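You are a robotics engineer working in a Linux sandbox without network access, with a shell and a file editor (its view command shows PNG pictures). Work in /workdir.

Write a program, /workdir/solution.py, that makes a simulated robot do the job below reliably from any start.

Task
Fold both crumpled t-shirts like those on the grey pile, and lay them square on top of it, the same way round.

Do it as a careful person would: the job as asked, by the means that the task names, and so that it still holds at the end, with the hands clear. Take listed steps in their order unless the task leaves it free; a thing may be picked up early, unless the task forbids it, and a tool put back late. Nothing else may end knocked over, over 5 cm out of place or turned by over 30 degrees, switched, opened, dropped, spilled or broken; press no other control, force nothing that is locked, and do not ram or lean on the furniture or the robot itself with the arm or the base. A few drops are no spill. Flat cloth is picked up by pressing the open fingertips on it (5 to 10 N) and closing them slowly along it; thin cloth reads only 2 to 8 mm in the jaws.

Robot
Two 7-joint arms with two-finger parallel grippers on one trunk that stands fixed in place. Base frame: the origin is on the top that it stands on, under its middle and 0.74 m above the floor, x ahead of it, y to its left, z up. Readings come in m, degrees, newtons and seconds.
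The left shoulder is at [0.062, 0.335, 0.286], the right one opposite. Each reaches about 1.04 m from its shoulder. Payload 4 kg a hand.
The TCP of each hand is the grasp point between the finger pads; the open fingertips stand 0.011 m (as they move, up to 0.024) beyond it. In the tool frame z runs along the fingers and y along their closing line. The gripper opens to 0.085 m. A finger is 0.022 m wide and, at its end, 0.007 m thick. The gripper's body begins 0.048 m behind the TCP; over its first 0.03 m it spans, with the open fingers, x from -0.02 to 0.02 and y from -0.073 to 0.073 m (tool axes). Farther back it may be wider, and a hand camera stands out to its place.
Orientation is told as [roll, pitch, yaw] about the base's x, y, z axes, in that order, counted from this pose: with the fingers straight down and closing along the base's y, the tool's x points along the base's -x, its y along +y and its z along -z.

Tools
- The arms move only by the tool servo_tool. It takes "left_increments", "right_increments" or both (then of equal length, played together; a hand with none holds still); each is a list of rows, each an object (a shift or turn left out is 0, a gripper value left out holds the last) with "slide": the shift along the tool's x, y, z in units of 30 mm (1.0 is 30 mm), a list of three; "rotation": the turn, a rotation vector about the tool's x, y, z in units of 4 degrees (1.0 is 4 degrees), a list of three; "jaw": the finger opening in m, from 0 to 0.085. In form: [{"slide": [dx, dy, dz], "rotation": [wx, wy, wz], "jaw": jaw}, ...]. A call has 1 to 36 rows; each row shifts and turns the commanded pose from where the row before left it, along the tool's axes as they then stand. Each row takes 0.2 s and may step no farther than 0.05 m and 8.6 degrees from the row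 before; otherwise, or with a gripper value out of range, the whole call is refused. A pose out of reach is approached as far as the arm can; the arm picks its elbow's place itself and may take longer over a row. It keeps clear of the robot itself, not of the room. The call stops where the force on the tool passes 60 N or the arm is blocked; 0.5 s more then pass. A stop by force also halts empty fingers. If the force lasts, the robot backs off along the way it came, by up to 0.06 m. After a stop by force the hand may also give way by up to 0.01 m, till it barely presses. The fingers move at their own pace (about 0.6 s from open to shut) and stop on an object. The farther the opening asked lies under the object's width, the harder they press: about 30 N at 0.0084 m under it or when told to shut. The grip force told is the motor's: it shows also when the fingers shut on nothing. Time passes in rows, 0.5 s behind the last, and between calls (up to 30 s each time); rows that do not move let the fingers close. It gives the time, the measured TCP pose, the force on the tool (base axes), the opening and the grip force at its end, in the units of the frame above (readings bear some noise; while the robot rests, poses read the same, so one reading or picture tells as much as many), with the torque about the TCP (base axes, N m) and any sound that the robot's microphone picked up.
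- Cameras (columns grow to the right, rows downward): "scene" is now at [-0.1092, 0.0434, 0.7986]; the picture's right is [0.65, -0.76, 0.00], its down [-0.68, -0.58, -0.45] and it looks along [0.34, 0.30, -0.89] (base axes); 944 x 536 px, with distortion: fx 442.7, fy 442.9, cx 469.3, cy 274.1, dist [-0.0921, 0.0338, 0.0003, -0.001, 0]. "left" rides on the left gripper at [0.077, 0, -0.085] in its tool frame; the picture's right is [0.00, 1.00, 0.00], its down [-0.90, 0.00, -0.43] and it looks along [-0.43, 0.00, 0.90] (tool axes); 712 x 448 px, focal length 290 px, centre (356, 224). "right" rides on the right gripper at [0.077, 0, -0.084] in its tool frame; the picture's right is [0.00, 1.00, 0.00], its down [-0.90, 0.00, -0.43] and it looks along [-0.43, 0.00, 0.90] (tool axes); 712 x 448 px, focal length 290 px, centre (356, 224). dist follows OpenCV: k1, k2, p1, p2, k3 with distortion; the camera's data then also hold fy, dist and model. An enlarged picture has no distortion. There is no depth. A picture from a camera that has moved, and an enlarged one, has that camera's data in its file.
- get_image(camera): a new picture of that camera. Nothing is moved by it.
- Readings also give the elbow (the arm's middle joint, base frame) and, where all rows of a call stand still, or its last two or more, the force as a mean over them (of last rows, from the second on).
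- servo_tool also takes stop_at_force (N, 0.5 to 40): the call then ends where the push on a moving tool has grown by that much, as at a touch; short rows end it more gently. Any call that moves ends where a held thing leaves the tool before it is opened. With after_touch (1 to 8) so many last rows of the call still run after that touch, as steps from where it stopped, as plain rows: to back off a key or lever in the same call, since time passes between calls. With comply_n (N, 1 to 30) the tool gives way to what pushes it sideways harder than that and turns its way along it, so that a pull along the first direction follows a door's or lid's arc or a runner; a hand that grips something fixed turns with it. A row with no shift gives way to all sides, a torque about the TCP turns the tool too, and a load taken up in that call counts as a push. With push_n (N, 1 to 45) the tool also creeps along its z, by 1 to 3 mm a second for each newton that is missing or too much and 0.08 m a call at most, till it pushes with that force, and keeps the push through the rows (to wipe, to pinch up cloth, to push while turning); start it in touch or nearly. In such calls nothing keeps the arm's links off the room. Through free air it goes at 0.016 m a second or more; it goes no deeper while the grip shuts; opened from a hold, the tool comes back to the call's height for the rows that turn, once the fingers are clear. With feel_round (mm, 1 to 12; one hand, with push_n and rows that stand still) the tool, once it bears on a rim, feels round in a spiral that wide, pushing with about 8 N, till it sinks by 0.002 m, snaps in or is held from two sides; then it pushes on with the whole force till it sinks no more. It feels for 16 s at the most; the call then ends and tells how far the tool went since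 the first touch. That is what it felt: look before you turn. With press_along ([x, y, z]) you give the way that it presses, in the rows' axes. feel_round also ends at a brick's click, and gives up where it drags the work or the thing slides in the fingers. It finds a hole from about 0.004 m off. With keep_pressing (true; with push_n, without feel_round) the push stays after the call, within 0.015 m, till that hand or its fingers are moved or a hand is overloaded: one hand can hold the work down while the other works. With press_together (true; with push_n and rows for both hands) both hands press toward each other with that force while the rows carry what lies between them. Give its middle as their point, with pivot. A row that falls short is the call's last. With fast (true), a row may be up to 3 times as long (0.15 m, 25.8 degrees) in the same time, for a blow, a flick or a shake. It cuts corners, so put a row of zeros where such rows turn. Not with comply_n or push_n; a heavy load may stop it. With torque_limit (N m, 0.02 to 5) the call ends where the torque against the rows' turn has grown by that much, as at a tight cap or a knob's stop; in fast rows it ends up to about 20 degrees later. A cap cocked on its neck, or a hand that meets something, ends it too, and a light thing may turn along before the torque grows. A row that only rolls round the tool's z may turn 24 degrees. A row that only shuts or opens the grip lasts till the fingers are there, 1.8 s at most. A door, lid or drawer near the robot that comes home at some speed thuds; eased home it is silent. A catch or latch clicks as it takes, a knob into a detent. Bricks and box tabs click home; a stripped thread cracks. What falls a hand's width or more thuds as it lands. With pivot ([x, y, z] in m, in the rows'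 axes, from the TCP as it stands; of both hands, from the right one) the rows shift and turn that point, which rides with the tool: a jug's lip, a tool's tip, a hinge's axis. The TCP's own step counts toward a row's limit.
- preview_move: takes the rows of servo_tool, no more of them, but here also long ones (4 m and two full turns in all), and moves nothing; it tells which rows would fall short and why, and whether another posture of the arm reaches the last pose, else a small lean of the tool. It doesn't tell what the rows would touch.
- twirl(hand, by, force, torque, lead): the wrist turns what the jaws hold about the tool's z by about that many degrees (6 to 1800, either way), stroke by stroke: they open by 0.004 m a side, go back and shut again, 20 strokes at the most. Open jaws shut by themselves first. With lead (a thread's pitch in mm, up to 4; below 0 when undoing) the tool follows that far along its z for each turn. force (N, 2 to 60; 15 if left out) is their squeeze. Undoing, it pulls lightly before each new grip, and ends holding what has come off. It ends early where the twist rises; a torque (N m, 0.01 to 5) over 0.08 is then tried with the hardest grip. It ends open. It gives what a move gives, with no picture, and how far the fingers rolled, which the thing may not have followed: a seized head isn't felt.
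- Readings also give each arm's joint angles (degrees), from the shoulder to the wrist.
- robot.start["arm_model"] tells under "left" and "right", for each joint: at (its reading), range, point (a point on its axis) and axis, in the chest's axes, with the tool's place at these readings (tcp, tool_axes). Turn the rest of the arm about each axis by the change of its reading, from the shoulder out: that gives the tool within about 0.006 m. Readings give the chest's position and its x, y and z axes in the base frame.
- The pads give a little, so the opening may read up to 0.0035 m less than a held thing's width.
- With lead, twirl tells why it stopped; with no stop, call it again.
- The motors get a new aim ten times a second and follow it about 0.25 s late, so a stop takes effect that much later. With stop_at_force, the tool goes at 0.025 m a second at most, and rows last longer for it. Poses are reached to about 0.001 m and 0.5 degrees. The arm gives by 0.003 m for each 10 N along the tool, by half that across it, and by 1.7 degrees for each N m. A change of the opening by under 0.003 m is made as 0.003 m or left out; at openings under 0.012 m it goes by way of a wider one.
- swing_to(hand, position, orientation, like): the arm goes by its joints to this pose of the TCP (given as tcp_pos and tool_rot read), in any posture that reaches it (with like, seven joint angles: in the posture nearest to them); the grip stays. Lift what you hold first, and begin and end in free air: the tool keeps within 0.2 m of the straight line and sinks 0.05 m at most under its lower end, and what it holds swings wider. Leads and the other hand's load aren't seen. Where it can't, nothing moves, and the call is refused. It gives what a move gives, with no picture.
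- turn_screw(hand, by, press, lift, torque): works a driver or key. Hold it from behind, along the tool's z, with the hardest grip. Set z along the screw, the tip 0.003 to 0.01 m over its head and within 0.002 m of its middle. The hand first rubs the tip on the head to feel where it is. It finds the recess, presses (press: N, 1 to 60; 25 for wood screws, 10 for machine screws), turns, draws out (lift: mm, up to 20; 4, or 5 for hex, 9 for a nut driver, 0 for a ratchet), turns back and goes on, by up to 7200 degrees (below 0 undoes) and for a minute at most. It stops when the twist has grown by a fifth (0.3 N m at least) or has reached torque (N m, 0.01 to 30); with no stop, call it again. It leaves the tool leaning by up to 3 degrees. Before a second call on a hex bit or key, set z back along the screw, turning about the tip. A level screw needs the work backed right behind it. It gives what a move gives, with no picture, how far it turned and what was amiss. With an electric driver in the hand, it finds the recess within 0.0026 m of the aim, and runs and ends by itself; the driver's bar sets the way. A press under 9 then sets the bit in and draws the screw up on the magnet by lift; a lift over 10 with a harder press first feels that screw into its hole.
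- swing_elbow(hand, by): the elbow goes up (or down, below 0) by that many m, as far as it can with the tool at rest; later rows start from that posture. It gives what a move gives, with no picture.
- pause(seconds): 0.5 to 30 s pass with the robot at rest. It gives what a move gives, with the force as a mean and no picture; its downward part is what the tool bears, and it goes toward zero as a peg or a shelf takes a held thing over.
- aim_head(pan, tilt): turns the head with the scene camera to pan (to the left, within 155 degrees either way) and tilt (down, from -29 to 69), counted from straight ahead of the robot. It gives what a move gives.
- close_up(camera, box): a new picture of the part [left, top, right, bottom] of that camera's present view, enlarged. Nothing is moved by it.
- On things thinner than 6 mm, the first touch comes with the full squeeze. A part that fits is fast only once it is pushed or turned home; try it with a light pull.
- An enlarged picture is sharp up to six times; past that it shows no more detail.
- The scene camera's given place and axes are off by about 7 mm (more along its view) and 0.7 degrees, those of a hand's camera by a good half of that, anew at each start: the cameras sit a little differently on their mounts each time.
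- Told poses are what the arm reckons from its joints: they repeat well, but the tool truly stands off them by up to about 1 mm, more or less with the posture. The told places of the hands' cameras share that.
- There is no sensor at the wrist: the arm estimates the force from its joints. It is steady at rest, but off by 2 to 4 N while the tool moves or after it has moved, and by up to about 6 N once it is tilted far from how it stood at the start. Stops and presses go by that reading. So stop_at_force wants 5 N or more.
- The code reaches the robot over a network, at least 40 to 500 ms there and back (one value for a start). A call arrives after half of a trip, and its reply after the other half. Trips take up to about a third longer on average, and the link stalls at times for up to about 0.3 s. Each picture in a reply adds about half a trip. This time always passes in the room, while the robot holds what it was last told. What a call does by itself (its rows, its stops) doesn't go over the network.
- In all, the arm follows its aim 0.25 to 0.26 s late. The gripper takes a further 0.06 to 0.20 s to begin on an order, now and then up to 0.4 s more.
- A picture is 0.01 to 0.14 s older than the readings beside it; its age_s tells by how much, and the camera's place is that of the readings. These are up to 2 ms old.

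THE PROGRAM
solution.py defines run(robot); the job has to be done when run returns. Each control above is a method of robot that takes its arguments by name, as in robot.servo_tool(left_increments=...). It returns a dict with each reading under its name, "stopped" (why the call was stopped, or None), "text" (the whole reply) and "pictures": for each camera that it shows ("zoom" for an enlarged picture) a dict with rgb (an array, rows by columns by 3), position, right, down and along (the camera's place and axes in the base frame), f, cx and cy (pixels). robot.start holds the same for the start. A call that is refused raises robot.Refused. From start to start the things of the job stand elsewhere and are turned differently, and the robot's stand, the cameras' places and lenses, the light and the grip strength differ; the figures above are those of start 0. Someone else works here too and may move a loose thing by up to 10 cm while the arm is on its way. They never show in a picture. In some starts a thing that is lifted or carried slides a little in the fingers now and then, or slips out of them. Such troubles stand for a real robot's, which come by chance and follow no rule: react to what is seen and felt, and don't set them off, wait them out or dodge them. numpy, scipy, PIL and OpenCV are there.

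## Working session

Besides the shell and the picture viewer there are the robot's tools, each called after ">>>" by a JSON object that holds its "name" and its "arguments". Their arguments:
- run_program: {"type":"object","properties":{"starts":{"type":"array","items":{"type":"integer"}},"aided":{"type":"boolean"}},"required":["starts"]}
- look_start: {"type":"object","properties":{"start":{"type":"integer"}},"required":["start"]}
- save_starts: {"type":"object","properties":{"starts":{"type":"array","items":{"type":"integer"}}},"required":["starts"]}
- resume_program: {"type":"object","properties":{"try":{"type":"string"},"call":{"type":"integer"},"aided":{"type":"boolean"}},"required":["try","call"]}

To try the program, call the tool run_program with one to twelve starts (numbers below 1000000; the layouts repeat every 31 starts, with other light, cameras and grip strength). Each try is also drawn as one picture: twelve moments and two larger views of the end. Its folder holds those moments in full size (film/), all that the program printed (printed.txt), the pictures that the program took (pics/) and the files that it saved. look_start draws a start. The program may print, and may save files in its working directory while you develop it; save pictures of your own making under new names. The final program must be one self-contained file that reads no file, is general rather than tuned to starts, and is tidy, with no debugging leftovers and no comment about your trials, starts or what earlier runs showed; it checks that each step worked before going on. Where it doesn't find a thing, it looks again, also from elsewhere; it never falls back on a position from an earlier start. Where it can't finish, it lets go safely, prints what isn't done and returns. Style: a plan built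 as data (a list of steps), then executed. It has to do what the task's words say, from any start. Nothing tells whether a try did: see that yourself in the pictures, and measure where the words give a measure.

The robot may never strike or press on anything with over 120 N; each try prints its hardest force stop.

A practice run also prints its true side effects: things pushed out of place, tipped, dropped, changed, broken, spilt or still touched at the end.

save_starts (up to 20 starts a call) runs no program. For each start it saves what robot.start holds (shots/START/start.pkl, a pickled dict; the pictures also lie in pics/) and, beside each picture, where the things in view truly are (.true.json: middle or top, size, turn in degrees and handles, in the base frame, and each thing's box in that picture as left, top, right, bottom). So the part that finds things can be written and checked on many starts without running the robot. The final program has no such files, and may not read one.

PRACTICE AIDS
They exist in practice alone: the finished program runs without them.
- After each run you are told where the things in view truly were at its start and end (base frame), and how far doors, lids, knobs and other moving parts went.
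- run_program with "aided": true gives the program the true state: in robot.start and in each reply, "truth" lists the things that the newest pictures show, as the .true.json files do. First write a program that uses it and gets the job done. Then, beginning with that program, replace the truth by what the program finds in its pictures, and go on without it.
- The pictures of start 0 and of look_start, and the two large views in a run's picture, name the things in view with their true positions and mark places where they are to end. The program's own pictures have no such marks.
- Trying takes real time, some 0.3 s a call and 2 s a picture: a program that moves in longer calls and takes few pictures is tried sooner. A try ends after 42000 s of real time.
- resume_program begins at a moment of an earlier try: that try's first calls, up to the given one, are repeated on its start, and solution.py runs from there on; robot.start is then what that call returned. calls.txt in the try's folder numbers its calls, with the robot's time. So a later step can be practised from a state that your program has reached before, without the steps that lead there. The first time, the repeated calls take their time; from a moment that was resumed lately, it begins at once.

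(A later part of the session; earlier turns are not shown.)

```bash
cd /workdir && cat src/10_arms.py
```

```text
import itertools
from dataclasses import dataclass, field, replace

import cv2
import numpy as np
from scipy import ndimage
from scipy.spatial import cKDTree
from scipy.spatial.transform import Rotation

HANDS = ("left", "right")
UP = np.array([0.0, 0.0, 1.0])


class Setback(Exception):
    """A step did not work out; the things have to be looked at again."""


def other(hand):
    return HANDS[1 - HANDS.index(hand)]


def norm(v):
    return np.linalg.norm(v, axis=-1)


def unit(v):
    return np.asarray(v, float) / (norm(v)[..., None] + 1e-12)


def heading(degrees):
    return np.stack([np.cos(np.radians(degrees)), np.sin(np.radians(degrees))], -1)


def bearing(v):
    v = np.asarray(v)
    return np.degrees(np.arctan2(v[..., 1], v[..., 0]))


def wrap(degrees, period=360.0):
    return (degrees + period / 2) % period - period / 2


def left_of(v):
    return np.stack([-v[..., 1], v[..., 0]], -1)


def at(xy, z):
    return np.array([xy[0], xy[1], z])


def excess(x):
    return np.maximum(x, 0.0)


# ------------------------------------------------------------------ arm geometry

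FINGERS_DOWN = np.diag([-1.0, 1.0, -1.0])
SHOULDER = {"left": np.array([0.06, 0.33, 0.286]), "right": np.array([0.06, -0.33, 0.286])}
UPPER_ARM, FOREARM, WRIST_TO_TIP = 0.421, 0.314, 0.333
TCP_TO_TIP = 0.0235  # with the fingers nearly shut

# Balls that wrap the hand (tool axes, from the fingertips), the arm and the head's post.
HAND_BALLS = np.array([[0, 0, -0.015, 0.022], [0, -0.035, -0.08, 0.036], [0, 0.035, -0.08, 0.036],
                       [0.077, 0, -0.11, 0.022], [0, 0, -0.12, 0.045], [0.02, 0, -0.19, 0.063],
                       [0, 0, -0.265, 0.05], [0, 0, -0.333, 0.055]])
ARM_RADII = np.r_[HAND_BALLS[:, 3], 0.05, 0.05, 0.055, 0.075, 0.055, 0.05, 0.05, 0.07, 0.05, 0.05]
POST_BALLS = np.array([[0, 0, 0.03, 0.048], [0.03, 0, 0.1, 0.045], [-0.03, 0, 0.1, 0.05]]
                      + [[0.005 - 0.2 * z, 0, z, 0.035] for z in np.arange(0.17, 0.8, 0.07)]
                      + [[-0.12, 0, 0.82, 0.08]])
STAND_BALLS = np.array([[*SHOULDER[hand][:2], z, 0.05] for hand in HANDS for z in (0.02, 0.085, 0.15, 0.215, 0.28)])


def tool_axes(closing, lean):
    """Tool axes for a closing line's bearing and the wrist's lean (a level vector, degrees)."""
    lean = np.asarray(lean, float)
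    line = heading(np.broadcast_to(closing, lean.shape[:-1]))
    upright = np.zeros(lean.shape[:-1] + (3, 3))
    upright[..., :2, 0], upright[..., :2, 1], upright[..., 2, 2] = left_of(line), line, -1
    turn = np.concatenate([left_of(lean), np.zeros_like(lean[..., :1])], -1).reshape(-1, 3)
    return Rotation.from_rotvec(turn, degrees=True).as_matrix().reshape(upright.shape) @ upright


def posture(hand, tip, axes):
    """Elbow-up joint angles, the wrist's distance from the shoulder and the arm's balls."""
    shoulder = SHOULDER[hand]
    wrist = tip - WRIST_TO_TIP * axes[..., 2]
    span = wrist - shoulder
    reach, out = norm(span), unit(span * [1, 1, 0])
    bend = np.arccos(np.clip((reach ** 2 - UPPER_ARM ** 2 - FOREARM ** 2)
                             / (2 * UPPER_ARM * FOREARM), -0.99, 0.99))
    pitch = (np.arctan2(norm(span[..., :2]), span[..., 2])
             - np.arctan2(FOREARM * np.sin(bend), UPPER_ARM + FOREARM * np.cos(bend)))

    def pitched(angle):
        return out * np.sin(angle)[..., None] + UP * np.cos(angle)[..., None]

    elbow = shoulder + UPPER_ARM * pitched(pitch)
    forearm = np.stack([pitched(pitch + bend + np.pi / 2), np.cross(UP, out), pitched(pitch + bend)], -2)
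    m = forearm @ (axes * [-1, -1, 1])
    twist = np.arctan2(m[..., 1, 2], m[..., 0, 2])
    roll = np.arctan2(m[..., 1, 0] - m[..., 0, 1], m[..., 0, 0] + m[..., 1, 1]) - twist
    sign = 1 if hand == "left" else -1
    joints = np.degrees(np.stack([-sign * np.arctan2(out[..., 1], out[..., 0]), pitch, 0 * pitch, bend,
                                  sign * twist, np.arccos(np.clip(m[..., 2, 2], -1, 1)), sign * roll], -1))
    links = ([wrist + (elbow - wrist) * t for t in (0.25, 0.5, 0.75, 1)]
             + [elbow + (shoulder - elbow) * t for t in (0.25, 0.5, 0.75, 1)]
             + [0 * elbow + at(shoulder, z) for z in (0.16, 0.05)])
    balls = np.concatenate([tip[..., None, :] + HAND_BALLS[:, :3] @ np.swapaxes(axes, -1, -2),
                            np.stack(links, -2)], -2)
    return wrap(joints), reach, balls


def parked_pose(hand, outward=0):
    """A pose out of the way, ahead of the shoulder or turned outward from there."""
    azimuth = outward if hand == "left" else -outward
    return at(SHOULDER[hand][:2] + 0.44 * heading(azimuth), 0.3), tool_axes(azimuth - 90, np.zeros(2))


def parked_balls(hand):
    return np.c_[posture(hand, *parked_pose(hand))[2], ARM_RADII]


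def gaps(balls, radii, others, other_radii):
    """For each ball, its clearance from the nearest of the others."""
    square = ((balls ** 2).sum(-1)[..., :, None] + (others ** 2).sum(-1)[..., None, :]
              - 2 * balls @ np.swapaxes(others, -1, -2))
    return (np.sqrt(excess(square)) - other_radii).min(-1) - radii


@dataclass
class Room:
    """What the arms keep clear of: walls as (outward normal, offset), and balls."""
    walls: list = field(default_factory=list)
    balls: np.ndarray = field(default_factory=lambda: np.zeros((0, 4)))

    def plus(self, balls):
        return Room(self.walls, np.vstack([self.balls, balls]))


def strain(hand, tip, axes, room):
    """How near a pose comes to the arm's limits (0 at ease, 1 at the limit), with its posture."""
    joints, reach, balls = posture(hand, tip, axes)
    fixed = np.vstack([POST_BALLS, STAND_BALLS, room.balls])
    limits = np.stack([(reach - 0.69) / 0.038, (0.285 - reach) / 0.03, (np.abs(joints[..., 0]) - 150) / 20,
                       -joints[..., 1] / 22, (np.abs(joints[..., 4]) - 60) / 60, (joints[..., 5] - 104) / 12,
                       (0.24 - norm(balls[..., 7, :2] - SHOULDER[hand][:2])) / 0.07,
                       (0.07 - balls[..., 3, 2]) / 0.025], -1)
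    parts = [limits, (0.03 - gaps(balls[..., :13, :], ARM_RADII[:13], fixed[:, :3], fixed[:, 3])) / 0.03]
    parts += [(0.05 - (offset - balls[..., :13, :2] @ outward - ARM_RADII[:13])) / 0.04
              for outward, offset in room.walls]
    return excess(np.concatenate(parts, -1)), joints, balls


@dataclass
class Key:
    """A place that the fingertips pass on their way."""
    tip: np.ndarray
    closing: float             # bearing of the line along which the fingers close
    level: float = 0.0         # how much it matters that both fingertips are at one height
    speed: float = 0.2         # of the move that leads here
    lean: np.ndarray = field(default_factory=lambda: np.zeros(2))
    firm: float = 0.0          # how much it matters that the lean stays as given
    arch: float = 0.0          # if given, by how much the two hands are to lean apart

    @property
    def axes(self):
        return tool_axes(self.closing, self.lean)

    def moved(self, shift, **changes):
        return replace(self, tip=self.tip + shift, **changes)


@dataclass
class Fit:
    """Paths of the hands with their cost and their worst strain."""
    cost: float
    worst: float
    paths: dict

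    @property
    def feasible(self):
        return self.worst <= 1


def with_midpoints(values, axis=0):
    values = np.moveaxis(np.asarray(values, float), axis, 0)
    dense = np.repeat(values, 2, 0)
    return np.moveaxis((dense[:-1] + dense[1:]) / 2, 0, axis)


def fit_leans(paths, room, rounds=12, guess=None):
    """Leans the hands along their paths so that the arms reach and stay apart; the guess is an earlier fit."""
    hands = list(paths)
    if len(hands) == 1:
        room = room.plus(parked_balls(other(hands[0])))
    tips, closing, wanted, level, firm, arch = (
        np.array([[getattr(key, name) for key in paths[h]] for h in hands], float)
        for name in ("tip", "closing", "lean", "level", "firm", "arch"))
    steps = norm(np.diff(tips, axis=1))[..., None]

    def residuals(leans):
        dense = with_midpoints(leans, 2)
        strains, arms, rolls = [], [], []
        for i, hand in enumerate(hands):
            axes = tool_axes(with_midpoints(closing[i]), dense[:, i])
            near, joints, balls = strain(hand, with_midpoints(tips[i]) + 0 * axes[..., 0], axes, room)
            strains += [near, excess(norm(dense[:, i]) - 50)[..., None] / 20]
            arms.append(balls)
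            rolls.append(np.abs(np.unwrap(joints[0, :, 6], period=360)).max())
        if len(hands) == 2:
            strains.append(excess(0.033 - gaps(arms[0], ARM_RADII, arms[1], ARM_RADII)) / 0.027)
        strains = np.concatenate(strains, -1)
        parts = [strains, (leans - wanted) * (1 / 50 + firm[..., None] / 3),
                 (leans * heading(closing)).sum(-1) * level / 5, np.diff(leans, axis=2) / (3 + 200 * steps)]
        apart = ((leans[:, 0] - leans[:, -1]) * unit(tips[0, :, :2] - tips[-1, :, :2])).sum(-1)
        parts.append((apart - arch[0]) * (arch[0] > 0) / 6)
        return np.hstack([p.reshape(len(leans), -1) for p in parts]), strains[0].max(), np.array(rolls)

    out = tips[..., :2] - np.array([SHOULDER[h][:2] for h in hands])[:, None]
    leans = wanted + unit(out) * (np.clip((0.45 - norm(out)) * 100, -30, 30) * (firm == 0))[..., None]
    if guess:
        leans = np.array([[key.lean for key in guess.paths[h]] for h in hands])
    probes = np.vstack([np.zeros(leans.size), 0.2 * np.eye(leans.size)]).reshape((-1,) + leans.shape)
    for _ in range(rounds):
        r = residuals(leans + probes)[0]
        step = -np.linalg.lstsq((r[1:] - r[0]).T / 0.2, r[0], rcond=None)[0].reshape(leans.shape)
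        tries = np.array([leans + np.clip(step, -20, 20) * s for s in (0, 0.1, 0.4, 1)])
        costs = (residuals(tries)[0] ** 2).sum(1)
        leans = tries[costs.argmin()]
        if costs.min() > 0.98 * costs[0]:
            break
    r, worst, rolls = residuals(leans[None])
    rolled = excess(rolls - 125) / 35
    fitted = {h: [replace(key, lean=lean) for key, lean in zip(paths[h], leans[i])] for i, h in enumerate(hands)}
    worst = max(worst, rolled.max())
    return Fit((r ** 2).sum() + (2 * rolled ** 2 + rolls / 1000 + 1000 * excess(rolled - 1)).sum()
               + 100 * excess(worst - 1) * (rounds > 0), worst, fitted)


def feasible_fits(ways, room, extra_cost=0.0):
    """Those ways (hand: keys) to make a move that the arms can follow, each hand its easier way round."""
    fits = []
    for paths in ways:
        flipped = [{hand: [replace(key, closing=key.closing + flip) for key in keys]
                    for (hand, keys), flip in zip(paths.items(), flips)}
                   for flips in itertools.product((0, 180), repeat=len(paths))]
        fit = None
        for rounds in (2, 10):
            option = min(flipped, key=lambda option: fit_leans(option, room, 0, fit).cost)
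            fit = fit_leans(option, room, rounds, fit)
        if fit.feasible:
            fits.append(replace(fit, cost=fit.cost + extra_cost))
    return sorted(fits, key=lambda fit: fit.cost)


def easiest(options, room, count=40):
    """The feasible fits of the cheapest options (cost, ways), the easiest first."""
    fits = []
    for cost, ways in sorted(options, key=lambda option: option[0])[:count]:
        if cost == np.inf or len(fits) >= 3 and cost > fits[0].cost:
            break
        fits = sorted(fits + feasible_fits(ways, room, cost), key=lambda fit: fit.cost)
    return fits


# ------------------------------------------------------------------ moving

ROW_SECONDS, ROW_DEGREES, ROWS_PER_CALL = 0.2, 8.0, 36
THINNEST_GRIP, THICKEST_GRIP, LET_GO, WIDE_OPEN = 0.0007, 0.02, 0.026, 0.085


class Arms:
    """Moves the hands and keeps their commanded poses and the latest readings."""

    def __init__(self, robot):
        self.robot = robot
        self.readings = dict(robot.start)
        self.aim = {hand: self.measured(hand) for hand in HANDS}

    def call(self, control, **arguments):
        reply = getattr(self.robot, control)(**arguments)
        self.readings.update(reply)
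        return reply

    def measured(self, hand):
        axes = Rotation.from_euler("xyz", self.readings[hand + "_tool_rot"], degrees=True).as_matrix()
        axes = axes @ FINGERS_DOWN
        return self.readings[hand + "_tcp_pos"] + TCP_TO_TIP * axes[:, 2], axes

    def tip(self, hand):
        return self.aim[hand][0]

    def opening(self, hand):
        return self.readings[hand + "_width"]

    def holds(self, hand):
        return THINNEST_GRIP < self.opening(hand) < THICKEST_GRIP

    def key(self, hand):
        """The hand's commanded pose as a key."""
        tip, axes = self.aim[hand]
        lean = -unit(axes[:2, 2]) * np.degrees(np.arccos(min(-axes[2, 2], 1)))
        upright = tool_axes(90, lean).T @ axes
        return Key(tip, bearing(FINGERS_DOWN @ upright[:, 1]), lean=lean, firm=1)

    @staticmethod
    def rows(start, poses):
        """Rows of increments that lead from a pose through poses (fingertip, axes, opening or None)."""
        (tip, axes), rows = start, []
        for next_tip, next_axes, jaw in poses:
            shift = next_tip - tip - TCP_TO_TIP * (next_axes[:, 2] - axes[:, 2])
            turn = Rotation.from_matrix(axes.T @ next_axes).as_rotvec(degrees=True)
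            rows.append({"slide": (axes.T @ shift / 0.03).tolist(), "rotation": (turn / 4).tolist()})
            if jaw is not None:
                rows[-1]["jaw"] = float(jaw)
            tip, axes = next_tip, next_axes
        return rows

    def play(self, poses, **options):
        """Plays one pose a row for each hand given; raises Setback where the arms fall short."""
        for first in range(0, len(next(iter(poses.values()))), ROWS_PER_CALL):
            part = {h: p[first:first + ROWS_PER_CALL] for h, p in poses.items()}
            reply = self.call("servo_tool", **options,
                              **{h + "_increments": self.rows(self.aim[h], p) for h, p in part.items()})
            if reply["stopped"] or "out of reach" in reply["text"]:
                self.aim.update({h: self.measured(h) for h in part})
                raise Setback(reply["stopped"] or "a pose was out of reach")
            self.aim.update({h: p[-1][:2] for h, p in part.items()})

    def poses_along(self, paths):
        """Cuts the hands' paths of keys into poses a row apart."""
        poses = {hand: [(*self.aim[hand], None)] for hand in paths}
        for keys in zip(*paths.values()):
            legs, count = {}, 1
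            for hand, key in zip(paths, keys):
                tip, axes, _ = poses[hand][-1]
                turn = Rotation.from_matrix(axes.T @ key.axes).as_rotvec()
                legs[hand] = tip, axes, key.tip - tip, turn
                length = norm(key.tip - tip) + TCP_TO_TIP * norm(turn)
                count = max(count, length / (key.speed * ROW_SECONDS), np.degrees(norm(turn)) / ROW_DEGREES)
            for hand, (tip, axes, shift, turn) in legs.items():
                poses[hand] += [(tip + shift * t, axes @ Rotation.from_rotvec(turn * t).as_matrix(), None)
                                for t in np.linspace(0, 1, int(np.ceil(count)) + 1)[1:]]
        return {hand: p[1:] for hand, p in poses.items()}

    def follow(self, paths, **options):
        self.play(self.poses_along(paths), **options)

    def can_follow(self, paths):
        rows = {h + "_increments": self.rows(self.aim[h], [(k.tip, k.axes, None) for k in keys])
                for h, keys in paths.items()}
        return "fall short" not in self.call("preview_move", **rows)["text"]

    def swing(self, hand, tip, axes):
        """Takes an empty hand through free air to a pose, elbow up; tells whether it got there."""
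        orientation = Rotation.from_matrix(axes @ FINGERS_DOWN).as_euler("xyz", degrees=True)
        try:
            reply = self.call("swing_to", hand=hand, position=(tip - TCP_TO_TIP * axes[:, 2]).tolist(),
                              orientation=orientation.tolist(), like=posture(hand, tip, axes)[0].tolist())
        except self.robot.Refused:
            return False
        arrived = not reply["stopped"] and norm(self.measured(hand)[0] - tip) < 0.004
        self.aim[hand] = (tip, axes) if arrived else self.measured(hand)
        return arrived

    def raise_elbow(self, hand):
        """Brings back an elbow that has drifted sideways on a long way."""
        if abs(self.readings[hand + "_joint angles"][2]) > 30:
            self.swing(hand, *self.aim[hand])

    def set_jaws(self, hands, opening):
        if any(abs(self.opening(hand) - opening) > 0.003 for hand in hands):
            self.play({hand: [(*self.aim[hand], opening)] for hand in hands})

    def park(self, hand, outward=0):
        tip, axes = parked_pose(hand, outward)
        return norm(self.tip(hand) - tip) < 0.005 or self.swing(hand, tip, axes)

    def go_to_start(self, fits, opening):
        """Takes the hands to the start of the first fit that the robot can follow; gives its paths."""
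        for fit in fits[:4]:
            for hand in HANDS:
                self.park(hand)
            self.set_jaws(fit.paths, opening)
            if (all(self.swing(hand, keys[0].tip, keys[0].axes) for hand, keys in fit.paths.items())
                    and self.can_follow(fit.paths)):
                return fit.paths
        raise Setback("the arms find no way to make the move")

    def touch_down(self, hand, depth):
        """Lowers a hand till it meets something."""
        try:
            self.follow({hand: [self.key(hand).moved(-depth * UP, speed=0.012)]}, stop_at_force=5)
        except Setback:
            return
        raise Setback("the fingers met nothing")

    def pinch(self, keys, opening):
        """Presses the open fingertips on the cloth and closes them slowly along it; tells whether all hold it."""
        self.follow({hand: [key.moved(0.03 * UP)] for hand, key in keys.items()})
        rows = [(0.015, 1), (0.006, 1), (0, 1), (0.0002, 1), (0.0004, 0.75), (0.0006, 0.5), (0.0008, 0.3),
                (0.001, 0), (0.0012, 0), (0.0014, 0), (0.0016, 0), (0.004, 0), (0.012, 0), (0.025, 0)]
        self.play({hand: [(key.tip + UP * (rise + 0.011 * abs(key.axes[2, 0])), key.axes, opening * share)
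                          for rise, share in rows] for hand, key in keys.items()})
        return all(self.holds(hand) for hand in keys)

    def release(self, keys, cloth, sweep=0.012):
        """Opens the fingers a little and draws them along their closing line, away from the cloth's middle."""
        rows = [(0.0003, 0), (0.0006, 0), (0.001, 0), (0.0015, 0.3), (0.002, 0.6), (0.015, 1), (0.05, 1)]
        poses = {}
        for hand, key in keys.items():
            line = heading(key.closing)
            away = line * np.copysign(sweep, line @ (key.tip[:2] - cloth))
            poses[hand] = [(key.tip + at(away * share, rise), key.axes, LET_GO) for rise, share in rows]
        self.play(poses)
```

```bash
cd /workdir && cat src/20_sight.py src/25_shirt.py
```

```text
# ------------------------------------------------------------------ pictures

UNSEEN_EDGE = 1.5


def robot_balls(arms, but=None):
    """Balls (x, y, z, radius) that wrap the robot as it stands, but for one hand."""
    balls = [POST_BALLS[:-2] * [1, 1, 1, 0.9], STAND_BALLS]
    for hand in HANDS:
        tip, axes = arms.measured(hand)
        elbow = np.array(arms.readings[hand + "_elbow"])
        links = np.vstack([np.linspace(SHOULDER[hand], elbow, 14),
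                           np.linspace(elbow, tip - WRIST_TO_TIP * axes[:, 2], 10)])
        balls.append(np.c_[links, np.full(len(links), 0.07)])
        if hand != but:
            balls.append(np.c_[tip + HAND_BALLS[:, :3] @ axes.T, np.full(len(HAND_BALLS), 0.075)])
    return np.vstack(balls)


class View:
    """A picture with its camera, and the part of it that the robot leaves free."""

    def __init__(self, picture, camera, arms, table=None):
        self.rgb, self.table = np.ascontiguousarray(picture["rgb"]), table
        self.place = np.array(picture["position"])
        self.axes = np.array([picture[name] for name in ("right", "down", "along")])
        self.lens = np.array([[picture["f"], 0, picture["cx"]],
                              [0, picture.get("fy", picture["f"]), picture["cy"]], [0, 0, 1]])
        self.distortion = np.array(picture.get("dist", np.zeros(5)), float)
        self.free = np.ones(self.rgb.shape[:2], np.uint8)
        rows, columns = np.indices(self.free.shape)
        rays = self.rays(np.stack([columns, rows], -1)[2::4, 2::4])
        balls = robot_balls(arms, but=camera)
        offsets = balls[:, :3] - self.place
        hidden = (rays @ offsets.T > np.sqrt(excess(norm(offsets) ** 2 - balls[:, 3] ** 2))).any(-1)
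        self.free[hidden[rows // 4, columns // 4]] = 0
        if camera in HANDS:
            across, down = (columns - picture["cx"]) / picture["f"], (rows - picture["cy"]) / picture["f"]
            gap = arms.opening(camera) * 4 - 0.05
            self.free[(down > 0.16 + 0.5 * excess(np.abs(across) - 0.55)) & (np.abs(across) > gap)] = 0
            self.free[down > 0.58] = 0

    def rays(self, pixels):
        flat = cv2.undistortPoints(np.float64(pixels).reshape(-1, 1, 2), self.lens, self.distortion)[:, 0]
        return unit(np.c_[flat, np.ones(len(flat))] @ self.axes).reshape(np.shape(pixels)[:-1] + (3,))

    def chart(self, centre, half, cell, z=0.0, covered=None):
        """The level plane at height z as seen from straight above; 'covered' tells where cloth is expected."""
        steps = np.arange(-half, half, cell)
        places = np.stack(np.meshgrid(steps, steps), -1) + centre
        local = (np.dstack([places, np.full(places.shape[:2], z)]) - self.place) @ self.axes.T
        flat = local[..., :2] / np.maximum(local[..., 2:], 1e-3)
        square = np.minimum((flat ** 2).sum(-1, keepdims=True), 4)
        flat = flat * (1 + self.distortion[0] * square + self.distortion[1] * square ** 2)
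        pixels = np.float32(flat * self.lens.diagonal()[:2] + self.lens[:2, 2])
        rgb = cv2.remap(self.rgb, pixels, None, cv2.INTER_LINEAR, borderMode=cv2.BORDER_REPLICATE)
        seen = cv2.remap(self.free, pixels, None, cv2.INTER_NEAREST) > 0
        bare = seen & (self.table.margin(places) > 0) if self.table else seen
        return Chart(places, rgb, seen, bare & ~covered(places) if covered else bare)


class Chart:
    """A map of colours, told as lightness and tint against the bare table."""

    def __init__(self, places, rgb, seen, bare):
        self.places, self.seen = places, seen
        self.corner, self.cell = places[0, 0], places[0, 1, 0] - places[0, 0, 0]
        tone = np.log(cv2.GaussianBlur(np.float32(rgb), (0, 0), 0.8) + 8)
        if bare.any():
            known = tone[bare]
            tone -= np.median(known[known.sum(1) >= np.percentile(known.sum(1), 70)], axis=0)
        self.light, self.tint = tone.mean(-1), tone[..., ::2] - tone[..., 1:2]
        self.stripe = seen & (self.tint[..., 1] < -0.36) & (self.light > -0.9)

    def fill_from(self, chart):
        """Takes over from another chart of the same places what this one has not seen."""
        gap = ~self.seen
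        for name in ("light", "tint", "stripe", "seen"):
            getattr(self, name)[gap] = getattr(chart, name)[gap]

    def cells(self, points):
        return (np.asarray(points) - self.corner) / self.cell

    def sample(self, image, points):
        return ndimage.map_coordinates(np.float32(image), np.moveaxis(self.cells(points), -1, 0)[::-1],
                                       order=1, mode="nearest")

    def cloth(self, tint):
        """Where cloth of that tint shows; grey cloth where the tint is None."""
        dark = self.seen & (self.light < -0.38)
        if tint is None:
            return dark & (norm(self.tint) < 0.3) & (self.tint[..., 1] - self.tint[..., 0] > 0.06)
        return dark & (self.tint @ unit(tint) > np.maximum(0.42 * norm(tint), 0.85 * norm(self.tint)))

    def patches(self, mask, least=0.008):
        """The connected patches of a mask with their holes filled, the largest first."""
        labels, _ = ndimage.label(ndimage.binary_fill_holes(ndimage.binary_opening(mask)))
        areas = np.bincount(labels.ravel())[1:] * self.cell ** 2
        return [labels == i + 1 for i in np.argsort(-areas) if areas[i] > least]

    def outline(self, patch, step=0.004):
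        """Evenly spaced points round a patch, anticlockwise."""
        ring = max(cv2.findContours(np.uint8(patch), cv2.RETR_EXTERNAL, cv2.CHAIN_APPROX_NONE)[0], key=len)
        ring = ndimage.gaussian_filter1d(np.float64(ring[::-1, 0]), 1, axis=0, mode="wrap")
        return resampled(self.corner + ring * self.cell, step)


def resampled(ring, step):
    ring = np.vstack([ring, ring[:1]])
    along = np.r_[0, np.cumsum(norm(np.diff(ring, axis=0)))]
    return np.stack([np.interp(np.arange(0, along[-1], step), along, ring[:, i]) for i in (0, 1)], -1)


@dataclass
class Table:
    """The top's four edges as outward normals and offsets, the one that the robot faces first."""
    normals: np.ndarray
    offsets: np.ndarray

    def margin(self, points):
        """How far points lie within the edges."""
        return (self.offsets - np.asarray(points) @ self.normals.T).min(-1)

    def refine(self, chart):
        """Corrects the front edge by a closer view of it."""
        near = [(np.array(middle) @ self.normals[0], length) for angle, length, *middle in straight_edges(chart)
                if abs(wrap(angle - bearing(self.normals[0]))) < 3]
        near = [(offset, length) for offset, length in near if abs(offset - self.offsets[0]) < 0.04]
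        if near:
            self.offsets[0] = max(near, key=lambda edge: edge[1])[0]

    @property
    def walls(self):
        """Planes that the arms stay behind: a wall may stand at any edge but the front one."""
        return [(normal, max(offset + 0.03, (STAND_BALLS[:, :2] @ normal).max() + 0.14))
                for normal, offset in zip(self.normals[1:], self.offsets[1:])]


def straight_edges(chart):
    """Straight edges other than those of garments, as (outward bearing, length in sight, x, y)."""
    lines = cv2.createLineSegmentDetector().detect(np.uint8(np.clip(220 + 300 * chart.light, 0, 255)))[0]
    for ends in [] if lines is None else chart.corner + lines.reshape(-1, 2, 2) * chart.cell:
        outward = left_of(unit(ends[1] - ends[0]))
        outward *= np.sign(outward @ ends[0])
        points = np.linspace(*ends, 20)
        inner, outer = (np.median(chart.sample(chart.light, points + d * outward)) for d in (-0.02, 0.02))
        length = norm(ends[1] - ends[0]) * chart.sample(chart.seen, points).mean()
        if inner > -0.42 and length > (0.12 if outer > -0.55 else 0.3):
            yield bearing(outward), length, *ends.mean(0)


def find_table(charts):
    """Finds the top as the nearest long straight edges round the robot's stands."""
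    segments = np.array([edge for chart in charts for edge in straight_edges(chart)])
    if not len(segments):
        raise Setback("the table's edges are not in sight")
    angles, lengths, middles = segments[:, 0], segments[:, 1], segments[:, 2:]
    apart = wrap(angles - angles[:, None], 90)
    votes = (np.abs(apart) < 2.5) * lengths ** 2
    best = votes.sum(1).argmax()
    normals = heading(angles[best] + np.average(apart[best], weights=votes[best]) + np.arange(4) * 90.0)
    reaches, offsets = normals @ middles.T, np.full(4, UNSEEN_EDGE)
    for side in (0, 2, 1, 3) * 2:
        reach, beside = reaches[side], [side - 1, (side + 1) % 4]
        along = ((np.abs(wrap(angles - bearing(normals[side]))) < 3) & (reaches[beside].T < offsets[beside]).all(1)
                 & (reach > (STAND_BALLS[:, :2] @ normals[side]).max() + 0.02))
        support = (np.abs(reach - reach[:, None]) < 0.025) * along * lengths ** 2
        edges = np.flatnonzero(along & (support.sum(1) > 0.3 ** 2))
        offsets[side] = (np.average(reach, weights=support[edges[reach[edges].argmin()]]) if len(edges)
                         else UNSEEN_EDGE)
    spans = offsets + np.roll(offsets, 2)
    front = np.argmax(np.where(spans == spans.min(), normals[:, 0], -2))
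    return Table(np.roll(normals, -front, 0), np.roll(offsets, -front))


def find_things(chart, table):
    """The garments on the table: (tint, or None for the grey pile; middle; area in sight)."""
    on_table = table.margin(chart.places) > 0
    coloured = chart.seen & (chart.light < -0.5) & (norm(chart.tint) > 0.28) & (chart.tint[..., 1] > -0.2)
    things = [(np.median(chart.tint[patch], axis=0), patch) for patch in chart.patches(coloured & on_table, 0.004)]
    things += [(None, patch) for patch in chart.patches(chart.cloth(None) & on_table, 0.006)]
    return [(tint, chart.places[patch].mean(0), patch.sum() * chart.cell ** 2) for tint, patch in things]


# ------------------------------------------------------------------ the shirt's pattern

@dataclass
class Frame:
    """Axes on a garment: 'along' runs toward its collar and 'across' to the left of that."""
    origin: np.ndarray
    collar: float

    @property
    def along(self):
        return heading(self.collar)

    @property
    def across(self):
        return left_of(self.along)

    def place(self, local):
        return self.origin + np.asarray(local) @ [self.along, self.across]

    def local(self, points):
        return (points - self.origin) @ np.transpose([self.along, self.across])

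    def carrying(self, local):
        return Frame(self.place(local.origin), self.collar + local.collar)


def mirrored(half):
    half = np.array(half, float)
    return np.vstack([half * [1, -1], half[::-1]])


def filled(polygon, step=0.03):
    """Points on and within a polygon."""
    grid = np.stack(np.meshgrid(*map(np.arange, polygon.min(0), polygon.max(0), (step, step))), -1).reshape(-1, 2)
    inside = [cv2.pointPolygonTest(np.float32(polygon), point.tolist(), False) > 0 for point in grid]
    return np.vstack([resampled(polygon, step), grid[inside]])


# A flat t-shirt, counted from the middle of its hem.
HALF_BODY, ARMPIT, STRIPE, LENGTH = 0.157, 0.25, 0.262, 0.418
PATTERN = mirrored([(0, HALF_BODY), (ARMPIT, HALF_BODY), (0.255, 0.19), (0.32, 0.215), (0.4, 0.065), (LENGTH, 0.05)])
SLEEVES_TO_HEM = 0.34
# Where the sides are folded under: narrower than the result, since the folds ease while it hangs.
FOLD_AT_HEM, FOLD_AT_SHOULDER = 0.084, 0.081
# Where the tucked shirt is taken to be doubled, and how far behind the pile's middle the fingers then end.
WAIST, WAIST_SPREAD, FOLD_BEHIND_MIDDLE = 0.192, 0.042, 0.09
TOLERANCE = 0.025  # of a folded shirt's size and edges


class Sighting:
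    """A garment as it lies in a chart."""

    def __init__(self, chart, patch, table):
        self.chart, self.patch, self.table = chart, patch, table
        self.outline = chart.outline(patch)
        self.middle = chart.places[patch].mean(0)
        self.hidden = chart.sample(ndimage.binary_dilation(~chart.seen, iterations=3), self.outline) > 0.5

    def covers(self, points):
        return self.chart.sample(self.patch, points) > 0.5

    def extent(self, start, direction):
        """How far the cloth reaches from a point on it."""
        steps = np.arange(0, 0.5, 0.001)
        return steps[np.argmin(self.covers(start + steps[:, None] * direction))]

    def on_print(self, points):
        return self.chart.sample(self.patch & (self.chart.stripe | (self.chart.light > -0.38)), points) > 0.5

    def shows_print(self):
        return (self.chart.stripe & self.patch).sum() * self.chart.cell ** 2 > 0.0001

    def stripe(self):
        """A frame on the print's yellow stripe, if all of it shows; the collar may lie either way."""
        for patch in self.chart.patches(self.chart.stripe & self.patch, 0.001)[:1]:
            points = self.chart.places[patch]
            variances, axes = np.linalg.eigh(np.cov(points.T))
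            if np.sqrt(12 * variances[1]) > 0.1:
                return Frame(points.mean(0), bearing(axes[:, 0]))
        return None

    def body(self):
        """The frame of a shirt that lies face up at its full length, else None."""
        frame = self.stripe()
        if frame is None:
            return None
        above, below = (self.extent(frame.origin, side * frame.along) for side in (1, -1))
        if above > below:
            frame, above, below = Frame(frame.origin, frame.collar + 180), below, above
        if not (0.115 < above < 0.17 and STRIPE - 0.04 < below < STRIPE + 0.03):
            return None
        body, offsets = Frame(frame.place((-STRIPE, 0)), frame.collar), []
        for side in (-1, 1):
            half = np.median(self.half_widths(body, side, (0.06, 0.08, 0.1)))
            if half > 0.04 and not self.overhangs(body, side, [0.08]).all():
                offsets.append(side * (half - (HALF_BODY if half > 0.122 else FOLD_AT_HEM)))
        frame.collar -= np.degrees(np.mean(offsets or 0) / (STRIPE - 0.08))
        return Frame(frame.place((-STRIPE, 0)), frame.collar)

    def half_widths(self, body, side, levels):
        return np.array([self.extent(body.place((level, 0)), side * body.across) for level in levels])

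    def overhangs(self, body, side, levels):
        """At which of those levels that side of the body reaches the table's edge."""
        return self.table.margin(body.place(np.c_[levels, side * self.half_widths(body, side, levels)])) < 0.003

    def is_open(self, body, side):
        """Whether that side of the body lies spread out, up to its shoulder."""
        levels = (0.06, 0.13, 0.2)
        lacking = HALF_BODY - self.half_widths(body, side, levels)
        return (((np.abs(lacking) < 0.025) | self.overhangs(body, side, levels) & (lacking > 0)).all()
                and self.extent(body.place((STRIPE, side * FOLD_AT_SHOULDER)), body.along) > 0.125)

    def is_tucked(self, body, side):
        """Whether that side of the body is folded under, with nothing sticking out."""
        widths = self.half_widths(body, side, np.arange(0.05, 0.34, 0.02))
        return 0.055 < widths.min() and widths.max() < 0.11

    def fills(self, body):
        """Whether the cloth covers the body of a shirt in that frame, as far as it lies on the table."""
        points = body.place(filled(mirrored([(0, 0.14), (0.33, 0.14)]), 0.01))
        return self.covers(points[self.table.margin(points) > 0]).mean() > 0.88

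    def fold_grips(self, body, side):
        """Where to take a flat shirt to tuck a side under: near the hem and near the shoulder."""
        hem = STRIPE - self.extent(body.place((STRIPE, side * 0.05)), -body.along)
        return body.place([(hem + 0.035, side * FOLD_AT_HEM), (0.35, side * FOLD_AT_SHOULDER)])

    def packet(self):
        """The frame on the stripe of a folded shirt, with the corners of its outline in that frame."""
        frame = self.stripe()
        if frame is None:
            raise Setback("the print of the folded shirt does not show")
        if frame.local(self.middle)[0] < 0:
            frame.collar += 180
        local = frame.local(self.outline)
        return frame, local.min(0), local.max(0)

    def flaw_on(self, pile, shape):
        """What is amiss with a folded shirt on a pile of that shape, if anything."""
        stripe, local, half = self.stripe(), pile.local(self.outline), shape.max(0)
        low, high = local.min(0), local.max(0)
        if stripe is None or pile.local(stripe.origin)[0] > 0 or abs(pile.local(stripe.origin)[1]) > TOLERANCE:
            return "does not show its front in the middle"
        if np.abs([high - half, low + half, high - low - 2 * half]).max() > TOLERANCE:
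            return "does not match the pile's edges"
        filling = cv2.contourArea(np.float32(local)) / np.prod(high - low)
        if filling < 0.77 or abs(wrap(stripe.collar - pile.collar, 180)) > 10:
            return "does not lie square"
        return None

    def hem(self, held):
        """The frame on the edge across from the two points held, with its half width, if it is as wide as a hem."""
        frame = self.frame_from(held)
        for turn in (0, -7, 7, -14, 14):
            along, across = Frame(frame.origin, frame.collar + turn).local(self.outline).T
            widths = [np.ptp(across[along > along.max() - depth]) for depth in (0.045, 0.08, 0.105)]
            if 0.28 < widths[0] and widths[-1] < min(0.335, widths[0] + 0.025):
                along[along < along.max() - 0.07] = -np.inf
                corners = self.outline[[np.argmax(along + side * across) for side in (-1, 1)]]
                return self.frame_from(corners), norm(corners[1] - corners[0]) / 2
        return None

    def tips(self, held=None):
        """Points just within the outline's tips, the farthest first: from the middle, or from where it was held."""
        distance = norm(self.outline - self.middle)
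        peaks = np.flatnonzero(distance == ndimage.maximum_filter1d(distance, 25, mode="wrap"))
        cloth = self.chart.places[self.patch]
        tips = [cloth[norm(cloth - self.outline[i]) < 0.028].mean(0) for i in peaks[np.argsort(-distance[peaks])]]
        if held is not None and len(held) == 1:
            tips.sort(key=lambda tip: -norm(tip - held[0]))
        elif held is not None:
            tips.sort(key=lambda tip: -abs((tip - held[0]) @ left_of(held[1] - held[0])))
        return [tip for tip in tips if self.table.margin(tip) > 0.015] or [self.middle]

    def tips_near(self, points):
        tips = np.array(self.tips())
        return tips[norm(tips[:, None] - points).argmin(0)]

    def end_pairs(self, held=None):
        """The two tips farthest apart or, after two were held, the tip farthest aside with each of those."""
        tips = self.tips(held)
        if held is None or len(held) == 1:
            pairs = [max(itertools.product(tips, repeat=2), key=lambda pair: norm(pair[1] - pair[0]))]
        else:
            pairs = [(tips[0], end) for end in self.tips_near(held)]
        pairs.sort(key=lambda pair: -norm(pair[1] - pair[0]))
        return [np.array(pair) for pair in pairs if norm(pair[1] - pair[0]) > 0.34]

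    def frame_from(self, ends):
        """The frame on the line between two points, looking toward the cloth."""
        frame = Frame(ends.mean(0), bearing(ends[1] - ends[0]) - 90)
        return Frame(frame.origin, frame.collar + 180 * (frame.local(self.middle)[0] < 0))

    def inner_cloth(self):
        """Points well within the cloth and the table."""
        cloth = self.chart.places[ndimage.distance_transform_edt(self.patch) * self.chart.cell > 0.016]
        return np.vstack([cloth[self.table.margin(cloth) > 0.018], self.middle])

    def sleeves(self, body, half_span):
        """Where to take a flat shirt by its sleeves."""
        cloth = self.inner_cloth()
        return cloth[norm(cloth[:, None] - body.place(mirrored([(0.315, half_span)]))).argmin(0)]
```

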